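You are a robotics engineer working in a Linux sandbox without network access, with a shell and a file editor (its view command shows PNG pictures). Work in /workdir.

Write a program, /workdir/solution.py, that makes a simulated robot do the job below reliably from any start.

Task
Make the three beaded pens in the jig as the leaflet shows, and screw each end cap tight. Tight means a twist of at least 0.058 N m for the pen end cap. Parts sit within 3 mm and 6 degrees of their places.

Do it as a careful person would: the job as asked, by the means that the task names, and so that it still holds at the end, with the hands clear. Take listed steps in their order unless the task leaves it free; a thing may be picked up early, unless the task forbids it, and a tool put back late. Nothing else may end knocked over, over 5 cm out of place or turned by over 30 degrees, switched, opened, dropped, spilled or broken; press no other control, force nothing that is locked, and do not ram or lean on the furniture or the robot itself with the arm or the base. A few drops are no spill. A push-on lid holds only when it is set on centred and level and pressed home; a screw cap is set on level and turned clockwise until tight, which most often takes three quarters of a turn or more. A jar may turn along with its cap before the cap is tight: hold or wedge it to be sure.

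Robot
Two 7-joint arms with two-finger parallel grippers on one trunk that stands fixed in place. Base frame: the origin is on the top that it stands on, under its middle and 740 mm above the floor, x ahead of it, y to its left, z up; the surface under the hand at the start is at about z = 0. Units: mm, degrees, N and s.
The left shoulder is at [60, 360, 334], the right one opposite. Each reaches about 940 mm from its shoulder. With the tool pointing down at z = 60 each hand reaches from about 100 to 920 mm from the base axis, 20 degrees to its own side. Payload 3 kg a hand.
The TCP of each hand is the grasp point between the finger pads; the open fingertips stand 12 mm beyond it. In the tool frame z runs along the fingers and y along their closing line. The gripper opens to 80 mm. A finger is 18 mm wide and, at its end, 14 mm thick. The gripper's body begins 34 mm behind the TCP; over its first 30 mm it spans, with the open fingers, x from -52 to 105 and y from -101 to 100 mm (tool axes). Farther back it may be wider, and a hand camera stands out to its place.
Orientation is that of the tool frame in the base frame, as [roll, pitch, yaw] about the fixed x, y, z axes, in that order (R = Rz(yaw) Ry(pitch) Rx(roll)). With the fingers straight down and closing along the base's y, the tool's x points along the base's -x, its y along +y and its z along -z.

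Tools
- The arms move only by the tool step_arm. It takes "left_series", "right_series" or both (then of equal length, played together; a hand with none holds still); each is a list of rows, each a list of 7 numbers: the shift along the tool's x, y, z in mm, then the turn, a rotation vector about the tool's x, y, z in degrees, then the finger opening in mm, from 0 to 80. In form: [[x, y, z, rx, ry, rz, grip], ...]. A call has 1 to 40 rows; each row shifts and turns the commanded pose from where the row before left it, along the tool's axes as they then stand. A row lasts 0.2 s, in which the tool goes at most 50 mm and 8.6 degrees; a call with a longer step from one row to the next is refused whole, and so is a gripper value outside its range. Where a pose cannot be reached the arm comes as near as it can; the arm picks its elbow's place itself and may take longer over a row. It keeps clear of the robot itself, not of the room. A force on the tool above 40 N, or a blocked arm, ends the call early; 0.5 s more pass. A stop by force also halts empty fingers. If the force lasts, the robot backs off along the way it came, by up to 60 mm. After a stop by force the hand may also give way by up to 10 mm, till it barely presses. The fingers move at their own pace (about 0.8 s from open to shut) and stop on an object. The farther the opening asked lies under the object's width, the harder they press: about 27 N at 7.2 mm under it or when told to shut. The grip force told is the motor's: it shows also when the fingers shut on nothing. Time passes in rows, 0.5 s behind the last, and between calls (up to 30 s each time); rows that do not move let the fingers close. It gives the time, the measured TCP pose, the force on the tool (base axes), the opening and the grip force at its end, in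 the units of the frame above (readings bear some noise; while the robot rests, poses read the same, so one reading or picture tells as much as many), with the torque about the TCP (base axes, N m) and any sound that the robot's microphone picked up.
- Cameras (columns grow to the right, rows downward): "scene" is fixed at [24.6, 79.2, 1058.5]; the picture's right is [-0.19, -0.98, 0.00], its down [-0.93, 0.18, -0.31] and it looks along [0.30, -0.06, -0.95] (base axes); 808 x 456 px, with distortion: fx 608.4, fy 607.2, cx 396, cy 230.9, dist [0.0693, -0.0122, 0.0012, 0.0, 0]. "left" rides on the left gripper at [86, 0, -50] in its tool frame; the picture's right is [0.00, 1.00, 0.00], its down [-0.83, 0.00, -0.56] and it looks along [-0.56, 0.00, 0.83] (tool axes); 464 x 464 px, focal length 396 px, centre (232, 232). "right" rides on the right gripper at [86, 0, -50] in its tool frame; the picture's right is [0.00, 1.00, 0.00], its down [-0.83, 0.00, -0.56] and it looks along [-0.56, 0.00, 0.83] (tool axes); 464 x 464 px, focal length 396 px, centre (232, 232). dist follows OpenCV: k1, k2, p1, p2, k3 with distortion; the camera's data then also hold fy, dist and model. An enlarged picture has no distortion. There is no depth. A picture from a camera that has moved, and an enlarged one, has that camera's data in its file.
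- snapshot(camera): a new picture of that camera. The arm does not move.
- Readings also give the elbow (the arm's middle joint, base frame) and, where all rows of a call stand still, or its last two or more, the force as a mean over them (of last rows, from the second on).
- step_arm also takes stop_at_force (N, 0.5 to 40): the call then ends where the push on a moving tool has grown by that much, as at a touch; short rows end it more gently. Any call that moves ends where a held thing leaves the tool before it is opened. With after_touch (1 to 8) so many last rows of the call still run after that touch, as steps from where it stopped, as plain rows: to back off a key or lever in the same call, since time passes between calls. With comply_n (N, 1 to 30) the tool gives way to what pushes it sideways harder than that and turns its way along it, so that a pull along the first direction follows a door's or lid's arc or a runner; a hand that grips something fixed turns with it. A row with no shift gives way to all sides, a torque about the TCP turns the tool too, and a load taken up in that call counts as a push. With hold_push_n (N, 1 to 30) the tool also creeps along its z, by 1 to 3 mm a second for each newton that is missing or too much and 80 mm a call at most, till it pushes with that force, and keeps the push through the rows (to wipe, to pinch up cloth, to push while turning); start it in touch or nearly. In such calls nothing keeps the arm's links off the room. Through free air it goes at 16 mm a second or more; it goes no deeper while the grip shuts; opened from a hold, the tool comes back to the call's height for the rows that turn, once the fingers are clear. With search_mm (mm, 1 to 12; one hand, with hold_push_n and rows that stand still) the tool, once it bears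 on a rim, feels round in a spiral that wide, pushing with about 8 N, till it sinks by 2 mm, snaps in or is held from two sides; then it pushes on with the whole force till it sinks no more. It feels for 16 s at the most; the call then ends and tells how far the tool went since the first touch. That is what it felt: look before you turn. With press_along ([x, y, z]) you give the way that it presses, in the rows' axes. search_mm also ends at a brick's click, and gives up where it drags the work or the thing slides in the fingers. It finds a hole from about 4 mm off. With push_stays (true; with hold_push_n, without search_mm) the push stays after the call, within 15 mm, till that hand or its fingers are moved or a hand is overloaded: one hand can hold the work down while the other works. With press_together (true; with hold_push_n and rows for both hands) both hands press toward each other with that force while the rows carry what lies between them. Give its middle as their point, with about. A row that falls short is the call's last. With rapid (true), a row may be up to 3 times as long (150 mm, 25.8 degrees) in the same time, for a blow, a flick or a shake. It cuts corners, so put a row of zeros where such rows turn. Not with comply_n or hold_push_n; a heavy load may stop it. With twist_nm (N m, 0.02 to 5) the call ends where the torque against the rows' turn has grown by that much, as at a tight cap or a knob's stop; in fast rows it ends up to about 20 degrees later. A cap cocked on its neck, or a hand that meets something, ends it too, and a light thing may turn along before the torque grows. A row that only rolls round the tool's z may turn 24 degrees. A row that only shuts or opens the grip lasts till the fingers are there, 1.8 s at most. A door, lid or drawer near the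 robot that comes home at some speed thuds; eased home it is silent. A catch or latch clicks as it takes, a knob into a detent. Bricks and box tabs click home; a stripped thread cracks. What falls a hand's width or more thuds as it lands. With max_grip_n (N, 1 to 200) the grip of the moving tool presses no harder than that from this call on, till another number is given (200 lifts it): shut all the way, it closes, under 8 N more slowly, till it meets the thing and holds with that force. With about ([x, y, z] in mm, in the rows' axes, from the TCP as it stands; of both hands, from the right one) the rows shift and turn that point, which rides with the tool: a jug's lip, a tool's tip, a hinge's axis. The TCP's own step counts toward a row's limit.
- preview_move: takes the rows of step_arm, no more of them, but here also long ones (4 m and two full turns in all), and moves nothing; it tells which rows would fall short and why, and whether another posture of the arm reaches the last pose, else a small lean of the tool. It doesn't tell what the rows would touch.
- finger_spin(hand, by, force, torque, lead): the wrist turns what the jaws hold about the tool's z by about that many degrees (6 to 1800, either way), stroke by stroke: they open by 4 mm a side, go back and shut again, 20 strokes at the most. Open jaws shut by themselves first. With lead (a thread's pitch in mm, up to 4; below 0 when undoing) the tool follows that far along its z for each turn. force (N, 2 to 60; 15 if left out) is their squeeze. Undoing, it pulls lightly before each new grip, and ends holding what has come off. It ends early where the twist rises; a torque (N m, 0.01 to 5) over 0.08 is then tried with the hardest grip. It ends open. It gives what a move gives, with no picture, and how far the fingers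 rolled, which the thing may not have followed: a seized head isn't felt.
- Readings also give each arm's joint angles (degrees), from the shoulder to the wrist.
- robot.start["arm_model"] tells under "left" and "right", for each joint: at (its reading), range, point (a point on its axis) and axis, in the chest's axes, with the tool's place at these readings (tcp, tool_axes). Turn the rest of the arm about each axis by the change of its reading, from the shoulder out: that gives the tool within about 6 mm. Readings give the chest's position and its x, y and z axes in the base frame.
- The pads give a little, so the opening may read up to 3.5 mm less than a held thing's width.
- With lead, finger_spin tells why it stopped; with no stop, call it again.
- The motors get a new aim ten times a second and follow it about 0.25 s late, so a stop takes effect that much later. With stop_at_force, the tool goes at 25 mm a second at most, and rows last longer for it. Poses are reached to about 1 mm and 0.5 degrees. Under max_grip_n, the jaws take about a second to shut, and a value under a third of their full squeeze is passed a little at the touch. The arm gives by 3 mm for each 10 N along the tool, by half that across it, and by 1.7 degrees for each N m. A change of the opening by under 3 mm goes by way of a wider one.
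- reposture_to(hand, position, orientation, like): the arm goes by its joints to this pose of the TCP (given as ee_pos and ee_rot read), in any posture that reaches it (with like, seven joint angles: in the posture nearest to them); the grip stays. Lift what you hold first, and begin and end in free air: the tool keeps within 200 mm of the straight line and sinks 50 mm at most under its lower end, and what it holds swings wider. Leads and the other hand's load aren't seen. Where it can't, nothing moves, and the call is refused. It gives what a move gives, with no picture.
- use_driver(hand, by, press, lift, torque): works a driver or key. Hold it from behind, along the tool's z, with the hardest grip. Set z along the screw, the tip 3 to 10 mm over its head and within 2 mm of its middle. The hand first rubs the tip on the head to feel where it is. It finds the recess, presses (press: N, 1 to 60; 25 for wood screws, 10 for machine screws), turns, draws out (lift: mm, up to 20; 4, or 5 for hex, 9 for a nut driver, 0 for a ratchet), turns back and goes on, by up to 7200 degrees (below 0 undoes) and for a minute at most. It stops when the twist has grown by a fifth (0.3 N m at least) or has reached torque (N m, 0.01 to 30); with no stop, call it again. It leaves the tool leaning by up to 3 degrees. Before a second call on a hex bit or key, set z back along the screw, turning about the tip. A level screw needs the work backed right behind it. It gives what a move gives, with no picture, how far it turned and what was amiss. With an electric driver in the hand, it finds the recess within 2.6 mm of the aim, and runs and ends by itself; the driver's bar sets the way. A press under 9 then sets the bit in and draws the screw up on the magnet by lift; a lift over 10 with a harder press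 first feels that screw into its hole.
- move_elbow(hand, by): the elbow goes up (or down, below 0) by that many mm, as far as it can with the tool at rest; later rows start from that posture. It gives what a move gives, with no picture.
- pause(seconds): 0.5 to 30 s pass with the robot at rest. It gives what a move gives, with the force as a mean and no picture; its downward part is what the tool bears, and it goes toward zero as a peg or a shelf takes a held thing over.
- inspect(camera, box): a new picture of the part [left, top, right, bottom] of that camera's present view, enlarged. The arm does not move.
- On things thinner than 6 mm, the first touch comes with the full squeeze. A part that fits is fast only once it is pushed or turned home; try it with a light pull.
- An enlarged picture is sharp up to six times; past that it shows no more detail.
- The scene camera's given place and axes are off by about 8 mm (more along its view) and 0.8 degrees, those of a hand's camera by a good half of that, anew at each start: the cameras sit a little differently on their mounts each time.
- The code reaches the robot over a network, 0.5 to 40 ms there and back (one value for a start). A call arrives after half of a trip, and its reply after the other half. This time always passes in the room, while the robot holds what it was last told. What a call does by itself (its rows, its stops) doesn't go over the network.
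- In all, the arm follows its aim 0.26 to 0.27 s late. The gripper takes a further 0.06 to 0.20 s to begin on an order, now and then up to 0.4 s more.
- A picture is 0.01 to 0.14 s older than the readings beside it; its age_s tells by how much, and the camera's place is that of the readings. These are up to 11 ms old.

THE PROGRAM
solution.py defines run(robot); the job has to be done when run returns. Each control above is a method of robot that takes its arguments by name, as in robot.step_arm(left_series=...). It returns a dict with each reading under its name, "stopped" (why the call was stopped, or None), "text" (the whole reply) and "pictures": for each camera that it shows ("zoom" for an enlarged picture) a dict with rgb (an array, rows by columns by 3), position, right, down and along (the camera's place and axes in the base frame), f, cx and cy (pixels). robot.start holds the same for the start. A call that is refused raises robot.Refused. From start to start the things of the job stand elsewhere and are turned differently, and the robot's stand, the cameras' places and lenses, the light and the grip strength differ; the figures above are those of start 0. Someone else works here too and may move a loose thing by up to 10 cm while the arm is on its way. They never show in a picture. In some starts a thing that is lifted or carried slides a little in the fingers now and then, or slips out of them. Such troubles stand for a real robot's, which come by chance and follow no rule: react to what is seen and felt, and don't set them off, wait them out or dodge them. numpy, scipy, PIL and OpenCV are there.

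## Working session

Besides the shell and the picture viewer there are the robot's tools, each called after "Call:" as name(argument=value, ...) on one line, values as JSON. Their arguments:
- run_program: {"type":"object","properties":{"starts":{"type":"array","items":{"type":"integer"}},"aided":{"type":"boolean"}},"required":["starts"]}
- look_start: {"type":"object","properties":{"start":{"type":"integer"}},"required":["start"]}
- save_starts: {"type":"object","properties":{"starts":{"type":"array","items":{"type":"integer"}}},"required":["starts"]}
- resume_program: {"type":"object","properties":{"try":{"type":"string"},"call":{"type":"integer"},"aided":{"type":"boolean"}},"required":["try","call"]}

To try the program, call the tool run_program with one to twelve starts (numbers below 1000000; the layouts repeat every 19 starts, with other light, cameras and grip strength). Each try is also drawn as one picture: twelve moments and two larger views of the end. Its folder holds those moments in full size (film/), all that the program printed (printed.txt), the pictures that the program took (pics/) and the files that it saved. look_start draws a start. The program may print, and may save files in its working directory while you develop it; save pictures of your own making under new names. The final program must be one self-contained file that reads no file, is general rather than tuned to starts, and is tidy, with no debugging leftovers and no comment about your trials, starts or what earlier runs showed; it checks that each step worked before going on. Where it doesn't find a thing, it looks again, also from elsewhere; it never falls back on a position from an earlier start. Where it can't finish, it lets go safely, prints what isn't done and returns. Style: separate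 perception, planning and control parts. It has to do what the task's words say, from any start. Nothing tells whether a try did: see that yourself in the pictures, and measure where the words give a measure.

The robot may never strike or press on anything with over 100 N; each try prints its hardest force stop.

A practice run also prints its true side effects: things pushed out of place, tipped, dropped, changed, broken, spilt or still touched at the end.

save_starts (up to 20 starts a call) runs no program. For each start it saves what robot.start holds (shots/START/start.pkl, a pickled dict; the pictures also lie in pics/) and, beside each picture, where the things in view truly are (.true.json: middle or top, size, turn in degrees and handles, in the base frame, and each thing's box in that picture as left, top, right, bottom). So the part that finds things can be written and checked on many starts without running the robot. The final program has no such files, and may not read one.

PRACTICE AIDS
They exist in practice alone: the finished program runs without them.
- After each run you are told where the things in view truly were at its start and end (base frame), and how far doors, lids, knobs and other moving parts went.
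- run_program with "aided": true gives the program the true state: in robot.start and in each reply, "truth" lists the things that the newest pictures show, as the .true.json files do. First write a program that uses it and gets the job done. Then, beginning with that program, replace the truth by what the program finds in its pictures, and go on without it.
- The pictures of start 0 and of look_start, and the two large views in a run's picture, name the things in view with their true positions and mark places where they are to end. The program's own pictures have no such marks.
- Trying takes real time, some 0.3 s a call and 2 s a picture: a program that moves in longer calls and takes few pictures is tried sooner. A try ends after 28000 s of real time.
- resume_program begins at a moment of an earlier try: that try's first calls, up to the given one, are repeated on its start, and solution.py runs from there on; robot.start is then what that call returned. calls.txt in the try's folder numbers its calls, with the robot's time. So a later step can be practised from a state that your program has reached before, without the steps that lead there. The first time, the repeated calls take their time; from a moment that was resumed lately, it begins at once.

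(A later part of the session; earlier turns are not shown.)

```bash
cd /workdir; cat src/b5_survey.py
```

```text
# ======================================================================================
# Perception: finding things on the table
# ======================================================================================

class Plan:
    """A grid over the work area, onto which views are laid out flat."""

    def __init__(self, cell, low=(40.0, -660.0), high=(660.0, 660.0)):
        self.cell, self.low = cell, np.array(low)
        self.xy = np.dstack(np.meshgrid(*(np.arange(a, b, cell) for a, b in zip(low, high))))
        self.size = self.xy.shape[:2]

    def points(self, z):
        return np.dstack([self.xy, np.full(self.size, z)])

    def edges(self, view, z, faint=2.0):
        """The view's edge field as it would lie on a level, and the cells that it shows."""
        pixels, shown = view.project(self.points(z)), view.shows(self.points(z))
        blur = 0.4 * self.cell * view.f / (view.eye[2] - z)
        flat = sample(cv2.GaussianBlur(view.rgb, (0, 0), blur), pixels, cv2.BORDER_REPLICATE)
        return edge_field(*sharp_gradients(flat, shown=shown), faint) * shown, shown


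def match_flat(shape, plan, field_, yaws):
    """Lays the shape's lines on an edge field at each yaw. Returns the best place and turn."""
    size = [cv2.getOptimalDFTSize(n + 50) for n in plan.size]
    spectrum, best = fft.fft2(field_.astype(np.complex64), size), (-np.inf, None, None)
    for yaw in yaws:
        R = turn(yaw * UP)
        cells, along = np.round(shape.lines.at @ R.T / plan.cell).astype(int), shape.lines.along @ R.T
        stamp = np.zeros(size, np.complex64)
        np.add.at(stamp, (cells[:, 1], cells[:, 0]), -(along[:, 0] + 1j * along[:, 1]) ** 2)
        score = fft.ifft2(spectrum * fft.fft2(stamp).conj()).real[:plan.size[0], :plan.size[1]]
        cell = np.unravel_index(score.argmax(), plan.size)
        best = max(best, (score[cell], np.append(plan.xy[cell], 0.0), R), key=lambda entry: entry[0])
    return best[1:]


def find_flat(models, views):
    """Finds flat things in views from above."""
    plan = Plan(2.0)
    fields, shown = zip(*(plan.edges(view, BOARD_TOP) for view in views))
    field_ = sum(fields) / np.maximum(np.sum(shown, 0), 1)
    field_ = ndimage.gaussian_filter(field_.real, 0.8) + 1j * ndimage.gaussian_filter(field_.imag, 0.8)
    fits = []
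    for model in models:
        p, R = match_flat(model.shape, plan, field_, model.yaws)
        patches = [Patch(view, p, 150) for view in sorted(views, key=lambda view: np.linalg.norm(view.eye - p))[:4]]
        fits.append(refine(model.shape, patches, p, R, spread=(5, 5, 0, 0, 0, 5), reaches=(3, 2, 1.2, 0.8, 0.5, 0.5)))
        field_ = field_ * (np.abs((plan.points(0) - p) @ R)[..., :2] > np.add(model.half, 3)).any(-1)
    return fits


def is_gone(model, fit, views):
    """Whether the views clearly miss a flat thing's edges where they were."""
    now = judge(model.shape, [Patch(view, fit.p, 150) for view in views], fit.p, fit.R, reach=1.2)
    return now.support < 0.25 and now.evidence < -10


def find_leaflet(spots, views):
    """Finds the leaflet's face among the spots, then its sides in the views."""
    spots = spots[(np.abs(spots - [500, 0, 145]) < [300, 600, 120]).all(1)]
    best = (0, 0.0, 0.0)
    for yaw in np.arange(-60, 60, 0.5):
        feet = np.sort(spots @ heading(yaw) - spots[:, 2] / LEAFLET_SLOPE)
        counts = np.searchsorted(feet, feet + 3.0) - np.arange(len(feet))
        best = max(best, (counts.max(), yaw, feet[counts.argmax()] + 1.5)) if len(feet) else best
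    count, yaw, foot = best
    if count < 30:
        return None
    R, shape = turn(yaw * UP), leaflet_shape()
    x, y, z = (spots @ R).T
    low, high = np.percentile(y[np.abs(x - z / LEAFLET_SLOPE - foot) < 2], [2, 98])
    patches = [Patch(view, R @ [foot + 60, (low + high) / 2, 100], 500) for view in views]
    middles = np.arange(min(high - LEAFLET_HALF, (low + high) / 2) - 5, max(low + LEAFLET_HALF, (low + high) / 2) + 10, 5.0)
    return best_fit(shape, patches, [(R @ [foot, middle, 0], R) for middle in middles], spread=(2, 5, 0, 0, 0, 0.5), frame=R, reaches=(3, 1.5, 0.8))


def read_labels(jig, views):
    """The jig's three places, each with its label's colour."""
    hsv = [colour_at([view for view in views if view.shows(at)], at, 5.0) for at in jig.p + LABELS_AT @ jig.R.T]
    misfits = [[min(colour_misfit(x, name), 4.0) if name != "black" else 2.0 for name in BARREL.colours] for x in hsv]
    return [Pen(BARREL.colours[j], i) for i, j in zip(*optimize.linear_sum_assignment(misfits))]


def round_spots(scene, view, level=12.0):
    """Places where the view shows a small closed outline, and how clearly."""
    corners = view.on_level(np.array(view.rgb.shape[1::-1]) * [[0, 0], [0, 1], [1, 0], [1, 1]], level)[:, :2]
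    plan = Plan(0.9, np.maximum(corners.min(0), [-200, -750]), np.minimum(corners.max(0), [800, 750]))
    field_, shown = plan.edges(view, level, faint=5.0)
    x, y = np.meshgrid(*2 * [plan.cell * np.arange(-17, 18)])
    scores = []
    for radius in (5.0, 6.5, 8.3, 10.0, 11.5):
        band = np.exp(-0.5 * ((np.hypot(x, y) - radius) / (0.12 * radius)) ** 2)
        wanted = np.exp(2j * np.arctan2(y, x)) * band / band.sum()
        scores.append(sum(cv2.filter2D(take(field_).astype(np.float32), -1, take(wanted)) for take in (np.real, np.imag)))
    score = np.max(scores, 0)
    peaks = (score == ndimage.maximum_filter(score, 13)) & (score > 0.22) & shown
    screens, pegs, spots = scene.screens(), scene.pegs(), []
    for clear, small, place in zip(score[peaks], np.argmax(scores, 0)[peaks] < 2, plan.points(level)[peaks]):
        if in_sight(screens, view.eye, place, 2.0) and not (small and distance_to(pegs, place) < 1.5):
            spots.append((clear, view.on_level(view.project(place), scene.level(place) + level)))
    return spots


def identify(views, place, shifts, spread_z, finely):
    """The small part that the views show near a place, if any."""
    patches, hsv, best = [Patch(view, place, 14 + np.abs(shifts).max()) for view in views], colour_at(views, place, 6.0), (0.0, None)
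    for kind in (ROUND, WOODEN, LANTERN, CAP, DAISY):
        if min(colour_misfit(hsv, name) for name in kind.colours) < 3.0:
            starts = search(kind.shape, patches, place, kind.turns[finely], shifts, 4)
            fit = best_fit(kind.shape, patches, starts, spread=(5, 5, spread_z, 30, 30, 30))
            part = Part(kind, fit.p, fit.R, colour_at(views, fit.p, 0.7 * kind.radius), fit.support)
            worth = fit.evidence - 3 * min(colour_misfit(part.hsv, name) for name in kind.colours) ** 2
            best = max(best, (worth, part if fit.support > 0.4 else None), key=lambda entry: entry[0])
    return best[1]


def clear_views(scene, views, place, count):
    """The nearest views in which nothing stands before a place."""
    screens = scene.screens()
    views = [view for view in views if view.shows(place + circle(9, 0, 6)).all() and in_sight(screens, view.eye, place)]
    return sorted(views, key=lambda view: np.linalg.norm(view.eye - place))[:count]


def find_small_parts(scene, views, wanted, most):
    """Looks at the clearest spots of the views, at the places that are wanted."""
    spots, tried, parts = [spot for view in views for spot in round_spots(scene, view)], [], []
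    for _, place in sorted(spots, key=lambda spot: -spot[0]):
        if len(tried) < most and wanted(place) and all(np.linalg.norm(place - other) > 8 for other in tried) \
                and all(np.linalg.norm((place - part.p)[:2]) > part.kind.radius + 2 for part in parts):
            tried.append(place)
            place = np.append(place[:2], scene.level(place) + 9.0)
            seeing = clear_views(scene, views, place, 2)
            parts += filter(None, [identify(seeing, place, shift_grid(9.0, 1.0, [0.0]), 2.5, False)] if seeing else [])
    parts.sort(key=lambda part: -part.support)
    return [part for i, part in enumerate(parts)
            if all(np.linalg.norm((part.p - other.p)[:2]) > 0.6 * (part.kind.radius + other.kind.radius) for other in parts[:i])]


def measure_part(part, views):
    """What close views show at a part's place."""
    found = identify(views, part.p, shift_grid(6.0, 0.7, np.arange(-3.0, 4.0, 1.5)), 4.0, True)
    return found and stood_up(found)


def stood_up(part):
    """A part that is nearly upright stands exactly so."""
    return replace(part, R=turn_onto(part.axis, UP * np.sign(part.axis[2])) @ part.R) if part.lean < 6 else part


def find_hole(daisy, views):
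    """A daisy's hole runs through one of four pairs of petals. Returns the daisy turned to the
    likeliest of them, and whether the views clearly show a hole there."""
    findings = []
    for roll in (0, 45, 90, 135):
        turned, dark, seen = replace(daisy, R=daisy.R @ turn([0, roll, 0])), 0.02, 0.2
        for view, end in product(views, (1, -1)):
            spots = turned.p + [[x, y, 10.9 * end] for y in (-3.5, -0.8, 0.8, 3.5) for x in (-0.5, 0.5)] @ turned.R.T
            facing = end * turned.axis @ unit(view.eye - turned.p)
            if facing > 0.35 and view.shows(spots).all():
                shades = sample(view.rgb, view.project(spots)).reshape(4, -1).mean(1)
                dark, seen = dark + facing * (1 - shades[1:3].mean() / max(shades[[0, 3]].min(), 1.0)), seen + facing
        findings.append((dark / seen, turned))
    darkness, likeliest = max(findings, key=lambda finding: finding[0])
    return stood_up(likeliest), darkness > 0.22


def measure_barrel(views, foot, yaw, sunk, beaded=0.0, lean=2.4):
    """The barrel that stands in a hole with its foot at that place."""
    shape, pivot = barrel_shape(sunk, beaded), foot + sunk / 2 * UP
    patches = [Patch(view, foot + (sunk / 2 + BARREL_HALF + 10) * UP, 55) for view in views]
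    turns = [turn(tilt) @ turn(yaw * UP) for tilt in shift_grid(lean, 0.6, [0.0])]
    starts = [(pivot + (BARREL_HALF - sunk / 2) * R[:, 2], R) for R in turns]
    starts.sort(key=lambda start: -judge(shape, patches, *start, reach=0.7).evidence)
    fit = best_fit(shape, patches, starts[:4], spread=(2, 2, 1, 2, 2, 8))
    starts = sorted(((fit.p, R) for R in spun([fit.R], range(-28, 30, 4))), key=lambda start: -judge(shape, patches, *start, reach=0.3).evidence)
    fit = best_fit(shape, patches, starts[:3], spread=(1, 1, 1, 1, 1, 4), reaches=(0.35, 0.25, 0.2, 0.2))
    return Part(BARREL, fit.p, fit.R, colour_at(views, fit.p - 14 * fit.R[:, 2], 3.0), fit.support)


def find_barrels(scene, views):
    """The barrels that stand in their holders."""
    found = []
    for foot in scene.holders():
        seeing = [view for view in views if view.shows(foot + [[0, 0, 30], [0, 0, 85]]).all()]
        seeing.sort(key=lambda view: abs(angle_between(view.eye - foot - 60 * UP, UP) - 30))
        found += [measure_barrel(seeing[:3], foot, bearing(scene.barrel_board.R[:, 0]), HOLDER_TOP - BOARD_TOP, lean=1.2)] if seeing else []
    return [part for part in found if part.support > 0.25]


def measure_socket(views, place, jig_R, heights=(0.0,)):
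    shape, R = socket_shape(), jig_R @ turn(90 * UP)
    patches = [Patch(view, place - 10 * UP, 28) for view in views]
    starts = search(shape, patches, place, spun([R], (-3, 0, 3)), shift_grid(5.0, 0.5, heights), 2)
    return best_fit(shape, patches, starts, spread=(3, 3, 0.5, 0, 0, 3))


def measure_again(part, view):
    """Where one more view shows a part that may have shifted a little on the table."""
    shape = barrel_shape(HOLDER_TOP - BOARD_TOP) if part.kind is BARREL else part.kind.shape
    fit = refine(shape, [Patch(view, part.p, 0.5 * part.kind.length + 10)], part.p, part.R, spread=(0.7, 0.7, 0.1, 0.3, 0.3, 1))
    return replace(part, p=fit.p, R=fit.R, support=fit.support)


def measure_load(gripped, view):
    """Where a view of the hand's own camera shows the part that it holds (tool frame). From
    where it was gripped, the part can slide down between the pads and swing about them."""
    kind, part = gripped.kind, gripped.carried(view.tool_p, view.tool_R)
    spare = max(kind.length / 2 - kind.radius, 0.0)
    pivot = np.clip(-gripped.p @ gripped.axis, -spare, spare) * UP
    shape, patches, at = kind.shape.about(pivot), [Patch(view, part.p, 0.7 * kind.length + 14)], part.p + part.R @ pivot
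    swings, slides = (np.arange(-6.0, 6.1, 0.6), range(0, 40, 5)) if kind is BARREL else (np.arange(-24.0, 25.0, 6.0), range(0, 15, 5))
    turns, shifts = [turn(swing * view.tool_R[:, 1]) @ part.R for swing in swings], np.outer(np.arange(-2.5, 2.6, 0.5), UP)
    starts = [start for slide in slides for start in search(shape, patches, at - slide * UP, turns, shifts, 2)]
    kept = refine(shape, patches, at, part.R, spread=(0.05, 0.5, 2.0, 1, 0.5, 3), frame=view.tool_R)
    slid = best_fit(shape, patches, starts, spread=(0.05, 0.5, 2.0, 1, 4, 3), frame=view.tool_R)
    fit = slid if slid.evidence > kept.evidence + 7 + 0.2 * abs(kept.evidence) else kept
    return replace(gripped, p=fit.p - fit.R @ pivot, R=fit.R, support=fit.support).seen_from(view.tool_p, view.tool_R)


def measure_seat(kind, barrel, seat, views, turns, highest):
    """Where on a barrel's rod the views show a part of that kind: at its seat, or up to so far above."""
    patches = [Patch(view, barrel.p + (seat + 4) * barrel.axis, 26) for view in views]
    shifts = np.array([rise * barrel.axis + shift for rise in np.arange(-2.0, highest, 0.7) for shift in shift_grid(1.5, 0.5, [0.0])])
    starts = search(kind.shape, patches, barrel.p + seat * barrel.axis, turns, shifts, 3)
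    return best_fit(kind.shape, patches, starts, spread=(0.7, 0.7, 3, 2, 2, 8))
```

```bash
cd /workdir; cat src/c_plan.py
```

```text
# ======================================================================================
# Planning: the arm's reach and the hand's bulk
# ======================================================================================

class Kinematics:
    """An arm's joints, to tell which poses it can take."""
    FOLDED, APART = 222.0, 265.0        # how near the wrist may come to its own shoulder, and to the other upper arm

    def __init__(self, model, chest_p, chest_R):
        self.zero, self.limits = np.array(model["at"]), np.array(model["range"]) + [3.0, -3.0]
        self.points, self.axes = chest_p + np.array(model["point"]) @ chest_R.T, unit(model["axis"]) @ chest_R.T
        self.tcp, self.tool = chest_p + chest_R @ model["tcp"], chest_R @ np.transpose(model["tool_axes"])
        self.shoulder, self.sense = self.points[0], np.sign(self.axes[0, 2])
        wrist = (self.tcp - self.points[4]) @ self.tool
        self.hand_length, self.wrist_offset = wrist[2], np.hypot(*wrist[:2])
        self.other_arm = self.shoulder * [1, -1, 1] + 115 * UP

    def azimuth(self, place):
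        return bearing(place - self.shoulder)

    def radius(self, place):
        return float(np.linalg.norm((place - self.shoulder)[:2]))

    def span(self, pose):
        """The least distance from the shoulder that a pose leaves the wrist."""
        along = pose.R[:, 2]
        reach = pose.p - self.hand_length * along - self.shoulder
        return np.hypot(reach @ along, np.linalg.norm(cross(reach, along)) - self.wrist_offset)

    def crowding(self, pose):
        """By how much a pose brings the wrist too near its own shoulder, and the other arm."""
        apart = pose.p - self.hand_length * pose.R[:, 2] - self.other_arm
        return self.FOLDED - self.span(pose), self.APART - np.linalg.norm([*apart[:2], min(apart[2], 0.0)])

    def eased(self, pose):
        """The pose, moved away from the shoulders as far as the wrist needs."""
        for _ in range(12):
            own, other = np.maximum(self.crowding(pose), 0.0)
            if own + other < 0.5:
                break
            pose = pose.shifted(own * heading(self.azimuth(pose.p)) + other * heading(bearing(pose.p - self.other_arm)))
        return pose

    def middle_yaw(self, place):
        """The yaw at a place from which the wrist can turn equally far both ways."""
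        return self.azimuth(place) - self.sense * self.limits[6].mean()

    def yaws(self, place, yaws):
        """Each way round by which the wrist can have these yaws at a place."""
        middle, half = self.middle_yaw(place), np.ptp(self.limits[6]) / 2 - 8.0
        return [yaw + lap for yaw in yaws for lap in (-360, 0, 360) if abs(yaw + lap - middle) <= half]

    def upright(self, pose):
        """Joint angles, with the elbow up, that come roughly to a pose."""
        azimuth = self.azimuth(pose.p)
        return [self.sense * azimuth, -10.0, 0.0, 130.0, 0.0, 55.0, self.sense * (azimuth - pose.yaw)]

    def forward(self, angles):
        R, shift, points, axes = np.tile(np.eye(3), (len(angles), 1, 1)), 0.0, [], []
        for point, axis, angle in zip(self.points, self.axes, (angles - self.zero).T):
            points.append(R @ point + shift)
            axes.append(R @ axis)
            R = R @ turn(np.outer(angle, axis))
            shift = points[-1] - R @ point
        return R @ self.tcp + shift, R @ self.tool, np.stack(points, 1), np.stack(axes, 1)

    def solve(self, poses):
        """For each pose: whether it is in reach, the joint angles and the joints' places."""
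        p, R = np.array([pose.p for pose in poses]), tool_axes(*np.transpose([(pose.yaw, pose.tilt) for pose in poses]))
        angles = np.array([self.upright(pose) for pose in poses])
        for _ in range(30):
            tcp, tool, points, axes = self.forward(angles)
            miss = np.hstack([p - tcp, 200 * np.radians(rotvec_of(R @ tool.transpose(0, 2, 1)))])
            reached = np.linalg.norm(miss, axis=1) < 2.0
            if reached.all():
                break
            slopes = np.concatenate([cross(axes, tcp[:, None] - points), 200 * axes], 2)
            for _ in range(2):
                step = np.degrees(slopes @ np.linalg.solve(slopes.transpose(0, 2, 1) @ slopes + 150 * np.eye(6), miss[..., None]))[..., 0]
                slopes = slopes * ~np.where(step > 0, angles >= self.limits[:, 1], angles <= self.limits[:, 0])[..., None]
            angles = np.clip(angles + step / np.maximum(np.abs(step).max(1, keepdims=True) / 20, 1), *self.limits.T)
        return reached, angles, points


def balls_in(low, high, radius, step, margin=0.0):
    """Balls (x, y, z, radius) that line a box."""
    low, high = np.add(low, radius), np.subtract(high, radius)
    ticks = [np.linspace(a, b, 1 + int(np.ceil(max(b - a, 0) / step))) for a, b in zip(low, high)]
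    centres = np.array(list(product(*ticks)))
    centres = centres[(np.isclose(centres, low) | np.isclose(centres, high)).any(1)]
    return np.column_stack([centres, np.full(len(centres), radius + margin)])


FINGER = np.vstack([balls_in([-9, 0, -5], [9, 14.4, 12], 0.0, 3.8), balls_in([-10, 4, -15], [10, 21, -3], 3.0, 6.0, 1.0),
                    balls_in([-11, 10, -34], [11, 26, -14], 3.0, 6.0, 1.0)])
HAND = np.vstack([balls_in([-19, -101, -150], [19, 101, -34], 10.0, 15.0, 4.0), balls_in([-52, -11, -80], [-28, 11, -44], 8.0, 9.0, 4.0),
                  [[x, 0, z, radius] for x, z, radius in ((90, -65, 22), (66, -76, 13), (52, -83, 13), (38, -90, 13))],
                  [[*centre, 15.0] for z in (-117, -140) for centre in circle(34, z, 12)[:-1]], [[0, 0, -165, 50], [0, 0, -210, 55]]])


def balls_of(part):
    """Balls that cover a part."""
    along = np.arange(min(part.kind.radius - part.kind.length / 2, 0.0), part.kind.length / 2 - part.kind.radius + 4, 8.0)
    return np.column_stack([part.p + along[:, None] * part.axis, np.full(len(along), part.kind.radius + 1)])


def clearances(scene, poses, openings, but=None, load=None, joints=None):
    """For each pose how far the hand keeps from the table and its slabs, and from all else."""
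    p, R = np.array([pose.p for pose in poses]), tool_axes(*np.transpose([(pose.yaw, pose.tilt) for pose in poses]))
    spread = np.broadcast_to(openings, len(poses))[:, None, None] * R[:, None, :, 1] / 2
    groups = [(FINGER, spread), (FINGER * [1, -1, 1, 1], -spread), (HAND, 0.0)] + ([(balls_of(load), 0.0)] if load else [])
    groups = [((p[:, None] + shift + balls[:, :3] @ R.transpose(0, 2, 1)).astype(np.float32), balls[:, 3]) for balls, shift in groups]
    if joints is not None:
        forearm = joints[:, 4:5] + np.linspace(0, 1, 7)[:, None] * (joints[:, 3:4] - joints[:, 4:5])
        groups.append((forearm, np.full(7, 62.0)))
    slabs, others, floor, rest = scene.slabs(), scene.obstacles(but), np.inf, np.inf
    for centres, radii in groups:
        horizon = radii.max() + 25.0
        floor = np.minimum(floor, (np.minimum(distance_to(slabs, centres, horizon), centres[..., 2]) - radii).min(1))
        rest = np.minimum(rest, (distance_to(others, centres, horizon) - radii).min(1))
    return floor, rest


# ======================================================================================
# Planning: choosing poses and ways
# ======================================================================================

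FINGER_PLAY = 6.0                                   # how much wider than a part the fingers are opened
TILTS = (0, 12, -12, 24, -24, -32, 35, 45, 50)      # at which the hand can work on the table


@dataclass
class Option:
    cost: float
    pose: Pose
    opening: float
    load: Part = None           # the part as it lies in the tool frame
    direct: bool = True         # whether, so held, it can go straight onto its pen
    arm: object = None

    @property
    def width(self):
        return self.opening - FINGER_PLAY


def cheapest(options, surcharge, batch=48):
    """Yields the options in the order of their cost plus a surcharge that is dear to work out."""
    options, ready = sorted((option for option in options if np.isfinite(option.cost)), key=lambda option: option.cost), []
    while options or ready:
        if options and (not ready or options[0].cost < ready[0].cost):
            some, options = options[:batch], options[batch:]
            ready += [replace(option, cost=option.cost + extra) for option, extra in zip(some, surcharge(some)) if np.isfinite(extra)]
            ready.sort(key=lambda option: option.cost)
        else:
            yield ready.pop(0)


def distinct(options, most):
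    """Yields options, so many at the most, that differ clearly from those before them."""
    given = []
    for option in options:
        if not any(option.pose.near(other) for other in given):
            given.append(option.pose)
            yield option
            if len(given) == most:
                return


def workable(scene, kinematics, options, least, ample, but=None, load=None, least_floor=0.8):
    """Yields the options that are in reach and keep the least clearance; ample clearance counts in their favour."""
    def surcharge(some):
        poses = [option.pose for option in some]
        reached, _, joints = kinematics.solve(poses)
        floor, rest = clearances(scene, poses, [option.opening for option in some], but, load, joints)
        return np.where(reached & (floor > least_floor) & (rest > least), 4 * np.clip((ample - rest) / (ample - least), 0, 1) ** 2, np.inf)

    return cheapest(options, surcharge)


def strain(kinematics, pose, lift=0.0):
    """How awkward a pose, from which the hand has to rise straight, is for the arm."""
    crowding = max(*kinematics.crowding(pose), *kinematics.crowding(pose.raised(lift)))
    twist, stretch = pose.yaw - kinematics.middle_yaw(pose.p), kinematics.span(pose) - 600
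    return np.inf if crowding > 0 else max(crowding + 20, 0) / 20 + max(stretch, 0) / 40 + (twist / 130) ** 4


def viewpoints(scene, kinematics, place, depths, yaw, opening, load, eyes, but=None, lean=0, along=None):
    """Poses with the fingers pointing at a place, near a yaw and a lean, that see it from elsewhere
    than the eyes given, and if so asked from along a line."""
    screens, options = scene.screens(but), []
    for (rank, depth), tilt, way in product(enumerate(depths), (0, -20, 20, 40, -35, 55), kinematics.yaws(place, yaw + np.arange(-180, 180, 20))):
        pose = Pose.putting([0, 0, depth], place, way, tilt)
        eye = pose.p + pose.R @ CAMERA_AT
        apart = min([angle_between(eye - place, other - place) for other in eyes], default=90.0)
        cost = rank + abs(tilt - lean) / 15 + abs(way - yaw) / 80 + (max(38 - apart, 0) / 9) ** 2 + strain(kinematics, pose)
        options.append(Option(cost if along is None else cost / 4 - 15 * abs(unit(eye - place) @ along), pose, opening))
    return (option for option in workable(scene, kinematics, options, 8.0, 14.0, load=load)
            if in_sight(screens, option.pose.p + option.pose.R @ CAMERA_AT, place, skip=20.0))


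def overviews(scene, kinematics, place, height, yaw, opening, load):
    """Poses that look down on a place."""
    poses = [Pose.looking_at(place, way, tilt, height) for tilt in (CAMERA_DOWN_TILT, 20, 5, 48) for way in kinematics.yaws(place, range(-180, 180, 20))]
    options = [Option(abs(pose.yaw - yaw) / 80 + abs(pose.tilt - CAMERA_DOWN_TILT) / 8 + strain(kinematics, pose), pose, opening) for pose in poses]
    return workable(scene, kinematics, options, 15.0, 24.0, load=load)


def closings(part):
    """Yaws to grip a part at, each with the turn that the pads then give it and how far it stays askew."""
    kind, grid = part.kind, np.arange(-180.0, 180.0, 15.0)
    if kind.flats:
        lines = [sign * part.R @ heading(flat) for flat in kind.flats for sign in (1, -1)]
        lines = [line for line in lines if abs(line[2]) < 0.55]
        return [(bearing(line) - 90, turn_onto(line, unit(line * [1, 1, 0])), 0.1 * angle_between(line, line * [1, 1, 0])) for line in lines]
    found = []
    for yaw in np.append(grid, wrap(bearing(part.axis) + np.array([0, 180]))):
        line = heading(yaw + 90)
        askew = abs(angle_between(part.axis, line) - 90)
        squared = turn_onto(part.axis, part.axis - (part.axis @ line) * line)
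        found += [(yaw, np.eye(3), askew)] if kind is ROUND or askew > 85 else [(yaw, squared, 0.3 * askew)] if askew < 16 else []
    return found


def upright_tilts(load):
    """The tool's tilts at which the part that it holds stands upright."""
    tilts = [np.degrees(np.arctan2(sign * load.axis[0], -sign * load.axis[2])) for sign in ((1, -1) if load.kind.reversible else (1,))]
    return sorted((float(tilt) for tilt in tilts if abs(tilt) < 100), key=abs)


def clear_height(part):
    """How far a part is lifted to be clear of its peg or holder."""
    return 45.0 if part.kind is BARREL else 25.0


def holds(scene, part, tilt):
    """Where in the tool frame a part can lie when it is gripped at a tilt, and how much worse than the best place that is."""
    if part.kind is BARREL:
        return [(np.array([aside, 0.0, 0.0]), abs(aside) / 2.5) for aside in (0, 3, -3)]
    c, s, found = np.cos(np.radians(tilt)), np.sin(np.radians(tilt)), []
    levels = {scene.level(part.p + shift) for shift in circle(22.0, 0.0, 8) if scene.level(part.p + shift) > scene.level(part.p)}
    for level, aside in product({scene.level(part.p), *levels}, (0, 3, -3)):
        x = float(np.clip(aside - tilt / 7, -6, 6))
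        z = max(3.0, (12 * c + 9 * abs(s) + 1.7 + level - part.p[2] + x * s) / c)
        shallow = max(z - (10.0 if part.kind is DAISY else 7.0), 0.0)
        found += [(np.array([x, 0.0, z]), abs(aside) / 2.5 + z / 20 + min(shallow ** 2 / 2, 1.5 * shallow))] if shallow < 7.5 else []
    return found


def grasps(scene, kinematics, part):
    """Ways to grip a part, the best first."""
    options, kind = [], part.kind
    place = part.tip - 25 * part.axis if kind is BARREL else part.p
    places = [(tilt, *hold) for tilt in TILTS for hold in holds(scene, part, tilt)]
    for yaw, squaring, askew in closings(part):
        squared = replace(part, R=squaring @ part.R)
        width = 3.0 if kind is BARREL else 2 * np.abs(kind.shape.points @ squared.R.T @ heading(yaw + 90)).max()
        for way, (tilt, point, poor) in product(kinematics.yaws(place, [yaw]), places):
            pose = Pose.putting(point, place, way, tilt)
            cost = abs(tilt) / 20 + poor + strain(kinematics, pose, clear_height(part)) + (kind is DAISY and width > 15) / 2
            if np.isfinite(cost):
                load = squared.seen_from(pose.p, pose.R)
                tilts = [abs(tilt) for tilt in upright_tilts(load) if askew < 6 and poor < 4.5]
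                if tilts:
                    options.append(Option(cost + askew / 2 + tilts[0] / 25 + 2 * (kind is CAP and tilts[0] > 5), pose, width + FINGER_PLAY, load))
                if kind is not BARREL:
                    options.append(Option(cost + 9 + min(askew, 8) / 2 + lean_left(load, tilt) / 8, pose, width + FINGER_PLAY, load, direct=False))
    return workable(scene, kinematics, options, 0.8, 5.0, but=part)


def lean_left(load, tilt):
    """How far from upright a held part can be set down."""
    axes = tool_axes(np.zeros(len(TILTS)), np.array(TILTS))[:, 2] @ load.axis
    return float(np.degrees(np.arccos(min((np.abs(axes) if load.kind.reversible else axes).max(), 1.0))))


def free_spots(scene, kinematics, near):
    """Places on the bare table with room all round, in easy reach."""
    spots = Plan(15.0, (200, -480), (470, 480)).points(1.0).reshape(-1, 3)
    room = np.minimum(distance_to(scene.obstacles() + scene.slabs(), spots, 50.0), distance_to(scene.screens(), spots + 45 * UP, 130.0) / 2.6)
    radius = np.linalg.norm((spots - kinematics.shoulder)[:, :2], axis=1)
    on_table = spots[:, 1].clip(scene.barrel_board.p[1] - 100, scene.peg_board.p[1] + 120) == spots[:, 1]
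    cost = (50 - room) / 5 + np.maximum(np.abs(radius - 480) - 110, 0) / 15 + np.linalg.norm(spots - near, axis=1) / 400
    order = [i for i in np.argsort(cost) if room[i] > 20 and on_table[i]]
    return [(spots[i] * [1, 1, 0], cost[i]) for i in order[:40:5]]


def set_downs(scene, kinematics, load, opening, near):
    """Ways to stand a held part on the table, as nearly upright as may be."""
    options = []
    tilts = [*TILTS, *(tilt for tilt in upright_tilts(load) if -33 < tilt < 50)]
    for (spot, cost), tilt in product(free_spots(scene, kinematics, near), tilts):
        placed = load.carried(np.zeros(3), tool_axes(0.0, tilt))
        fingertips = -(12 * np.cos(np.radians(tilt)) + 9 * abs(np.sin(np.radians(tilt))))
        lowest = placed.p[2] + (load.kind.shape.points @ placed.R[2]).min()
        height = max(0.2 - lowest, 1.2 - fingertips)
        for way in kinematics.yaws(spot, range(-180, 180, 30)):
            pose = Pose.putting(load.p, spot, way, tilt).at_height(height)
            options.append(Option(cost + placed.lean / 4 + abs(tilt) / 60 + (height + lowest) / 4 + strain(kinematics, pose, 30), pose, opening, load))
    return workable(scene, kinematics, options, 4.0, 15.0)


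def placings(scene, kinematics, load, opening, pen, near_yaw):
    """Ways to let go of a held part on its pen, or of a barrel in its socket."""
    kind, options = load.kind, []
    if kind is BARREL:
        places, wanted = [scene.socket(pen) + (PLATE_TOP - SOCKET_TOP + BARREL_HALF) * UP], bearing(scene.jig.R[:, 1])
    else:
        rises = [max(pen.seat(kind) + 2, BARREL_HALF - depth) for depth in (28, 21, 14, 8)]
        places, wanted = [pen.barrel.p + rise * pen.barrel.axis for rise in rises], bearing(scene.jig.R[:, 0])
    for (rank, place), tilt in product(enumerate(places), upright_tilts(load)):
        tilt = 0.0 if abs(tilt) < (5.0 if kind is CAP else 1.5) else tilt
        own = bearing(tool_axes(0.0, tilt) @ load.R[:, 0])
        yaws = wanted - own + np.arange(0, 360, kind.period) if kind.period else np.arange(0, 360, 15.0)
        for way in kinematics.yaws(place, wrap(yaws)):
            pose = Pose.putting(load.p, place, way, tilt)
            options.append(Option(rank / 2 + abs(tilt) / 25 + abs(way - near_yaw) / 200 + (kind is CAP and way < kinematics.middle_yaw(place) - 30) * 3 + strain(kinematics, pose, 50), pose, opening, load))
    return workable(scene, kinematics, options, 0.8, 4.0)


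def entering(load, pose, mouth):
    """The pose, turned like the one given, that puts a held part's lower end at a mouth."""
    return Pose.putting(min(load.ends, key=lambda end: pose.R[2] @ end), mouth, pose.yaw, pose.tilt)


def sweep(kinematics, start, goal):
    """Poses from one to another, swinging round the shoulder."""
    (r0, a0), (r1, a1) = ((kinematics.radius(pose.p), kinematics.azimuth(pose.p)) for pose in (start, goal))
    count = 1 + int(max(np.linalg.norm(goal.p - start.p) / 35, np.hypot(goal.yaw - start.yaw, goal.tilt - start.tilt) / 14))
    poses = [(start.toward(goal, share), share) for share in np.linspace(0, 1, count + 1)]
    return [replace(pose, p=kinematics.shoulder + (r0 + share * (r1 - r0)) * heading(a0 + share * (a1 - a0))).at_height(pose.p[2]) for pose, share in poses]


def routes(scene, kinematics, start, goal, opening, load):
    """Yields ways, each in legs: up, round the shoulder and down; the lowest first."""
    def shaft(pose, height):
        return [kinematics.eased(pose.at_height(z)) for z in np.linspace(pose.p[2], height, 2 + int((height - pose.p[2]) / 20))[1:]]

    def free(poses, least):
        return not poses or np.min(clearances(scene, poses, opening, load=load)) > least

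    azimuth = (kinematics.azimuth(start.p) + kinematics.azimuth(goal.p)) / 2
    between = Pose(kinematics.shoulder + 450 * heading(azimuth), (start.yaw + goal.yaw) / 2)
    least = np.clip(np.linalg.norm((goal.p - start.p)[:2]) / 4 + abs(goal.yaw - start.yaw) / 4, 3.0, 18.0)
    for detour in ([], [between]):
        found = 0
        for height in max(start.p[2], goal.p[2]) + np.array([0, 25, 50, 80, 115, 150, 200, 260, 330]):
            up, down = shaft(start, height), shaft(goal, height)
            stops = [up[-1], *(stop.at_height(height) for stop in detour), down[-1]]
            way = [kinematics.eased(pose) for a, b in zip(stops, stops[1:]) for pose in sweep(kinematics, a, b)[1:]]
            slanted = [pose for end, leg in ((start, up), (goal, down)) for pose in leg if np.linalg.norm((pose.p - end.p)[:2]) > 2]
            if found < 2 and height < 520 and free([up[-1], *way], least) and free(slanted, 3.0):
                found += 1
                if kinematics.solve(way)[0].all():
                    yield [up, way, [*down[-2::-1], goal]]


def carrying_routes(scene, kinematics, start, goal, opening, load):
    """Yields ways like routes, but first those that keep a load low over the table for as long as there is room."""
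    height = max(start.p[2], 65.0)
    if load and goal.p[2] > height + 40:
        low = [kinematics.eased(pose) for pose in sweep(kinematics, start.at_height(height), goal.at_height(height))]
        free = (np.minimum(*clearances(scene, low, opening, load=load)) > 22) & kinematics.solve(low)[0]
        low = low[:max(np.append(free, False).argmin() - 1, 0)]
        if len(low) > 2:
            yield from ([low[:1], low[1:], *legs] for legs in routes(scene, kinematics, low[-1], goal, opening, load))
    yield from routes(scene, kinematics, start, goal, opening, load)
```

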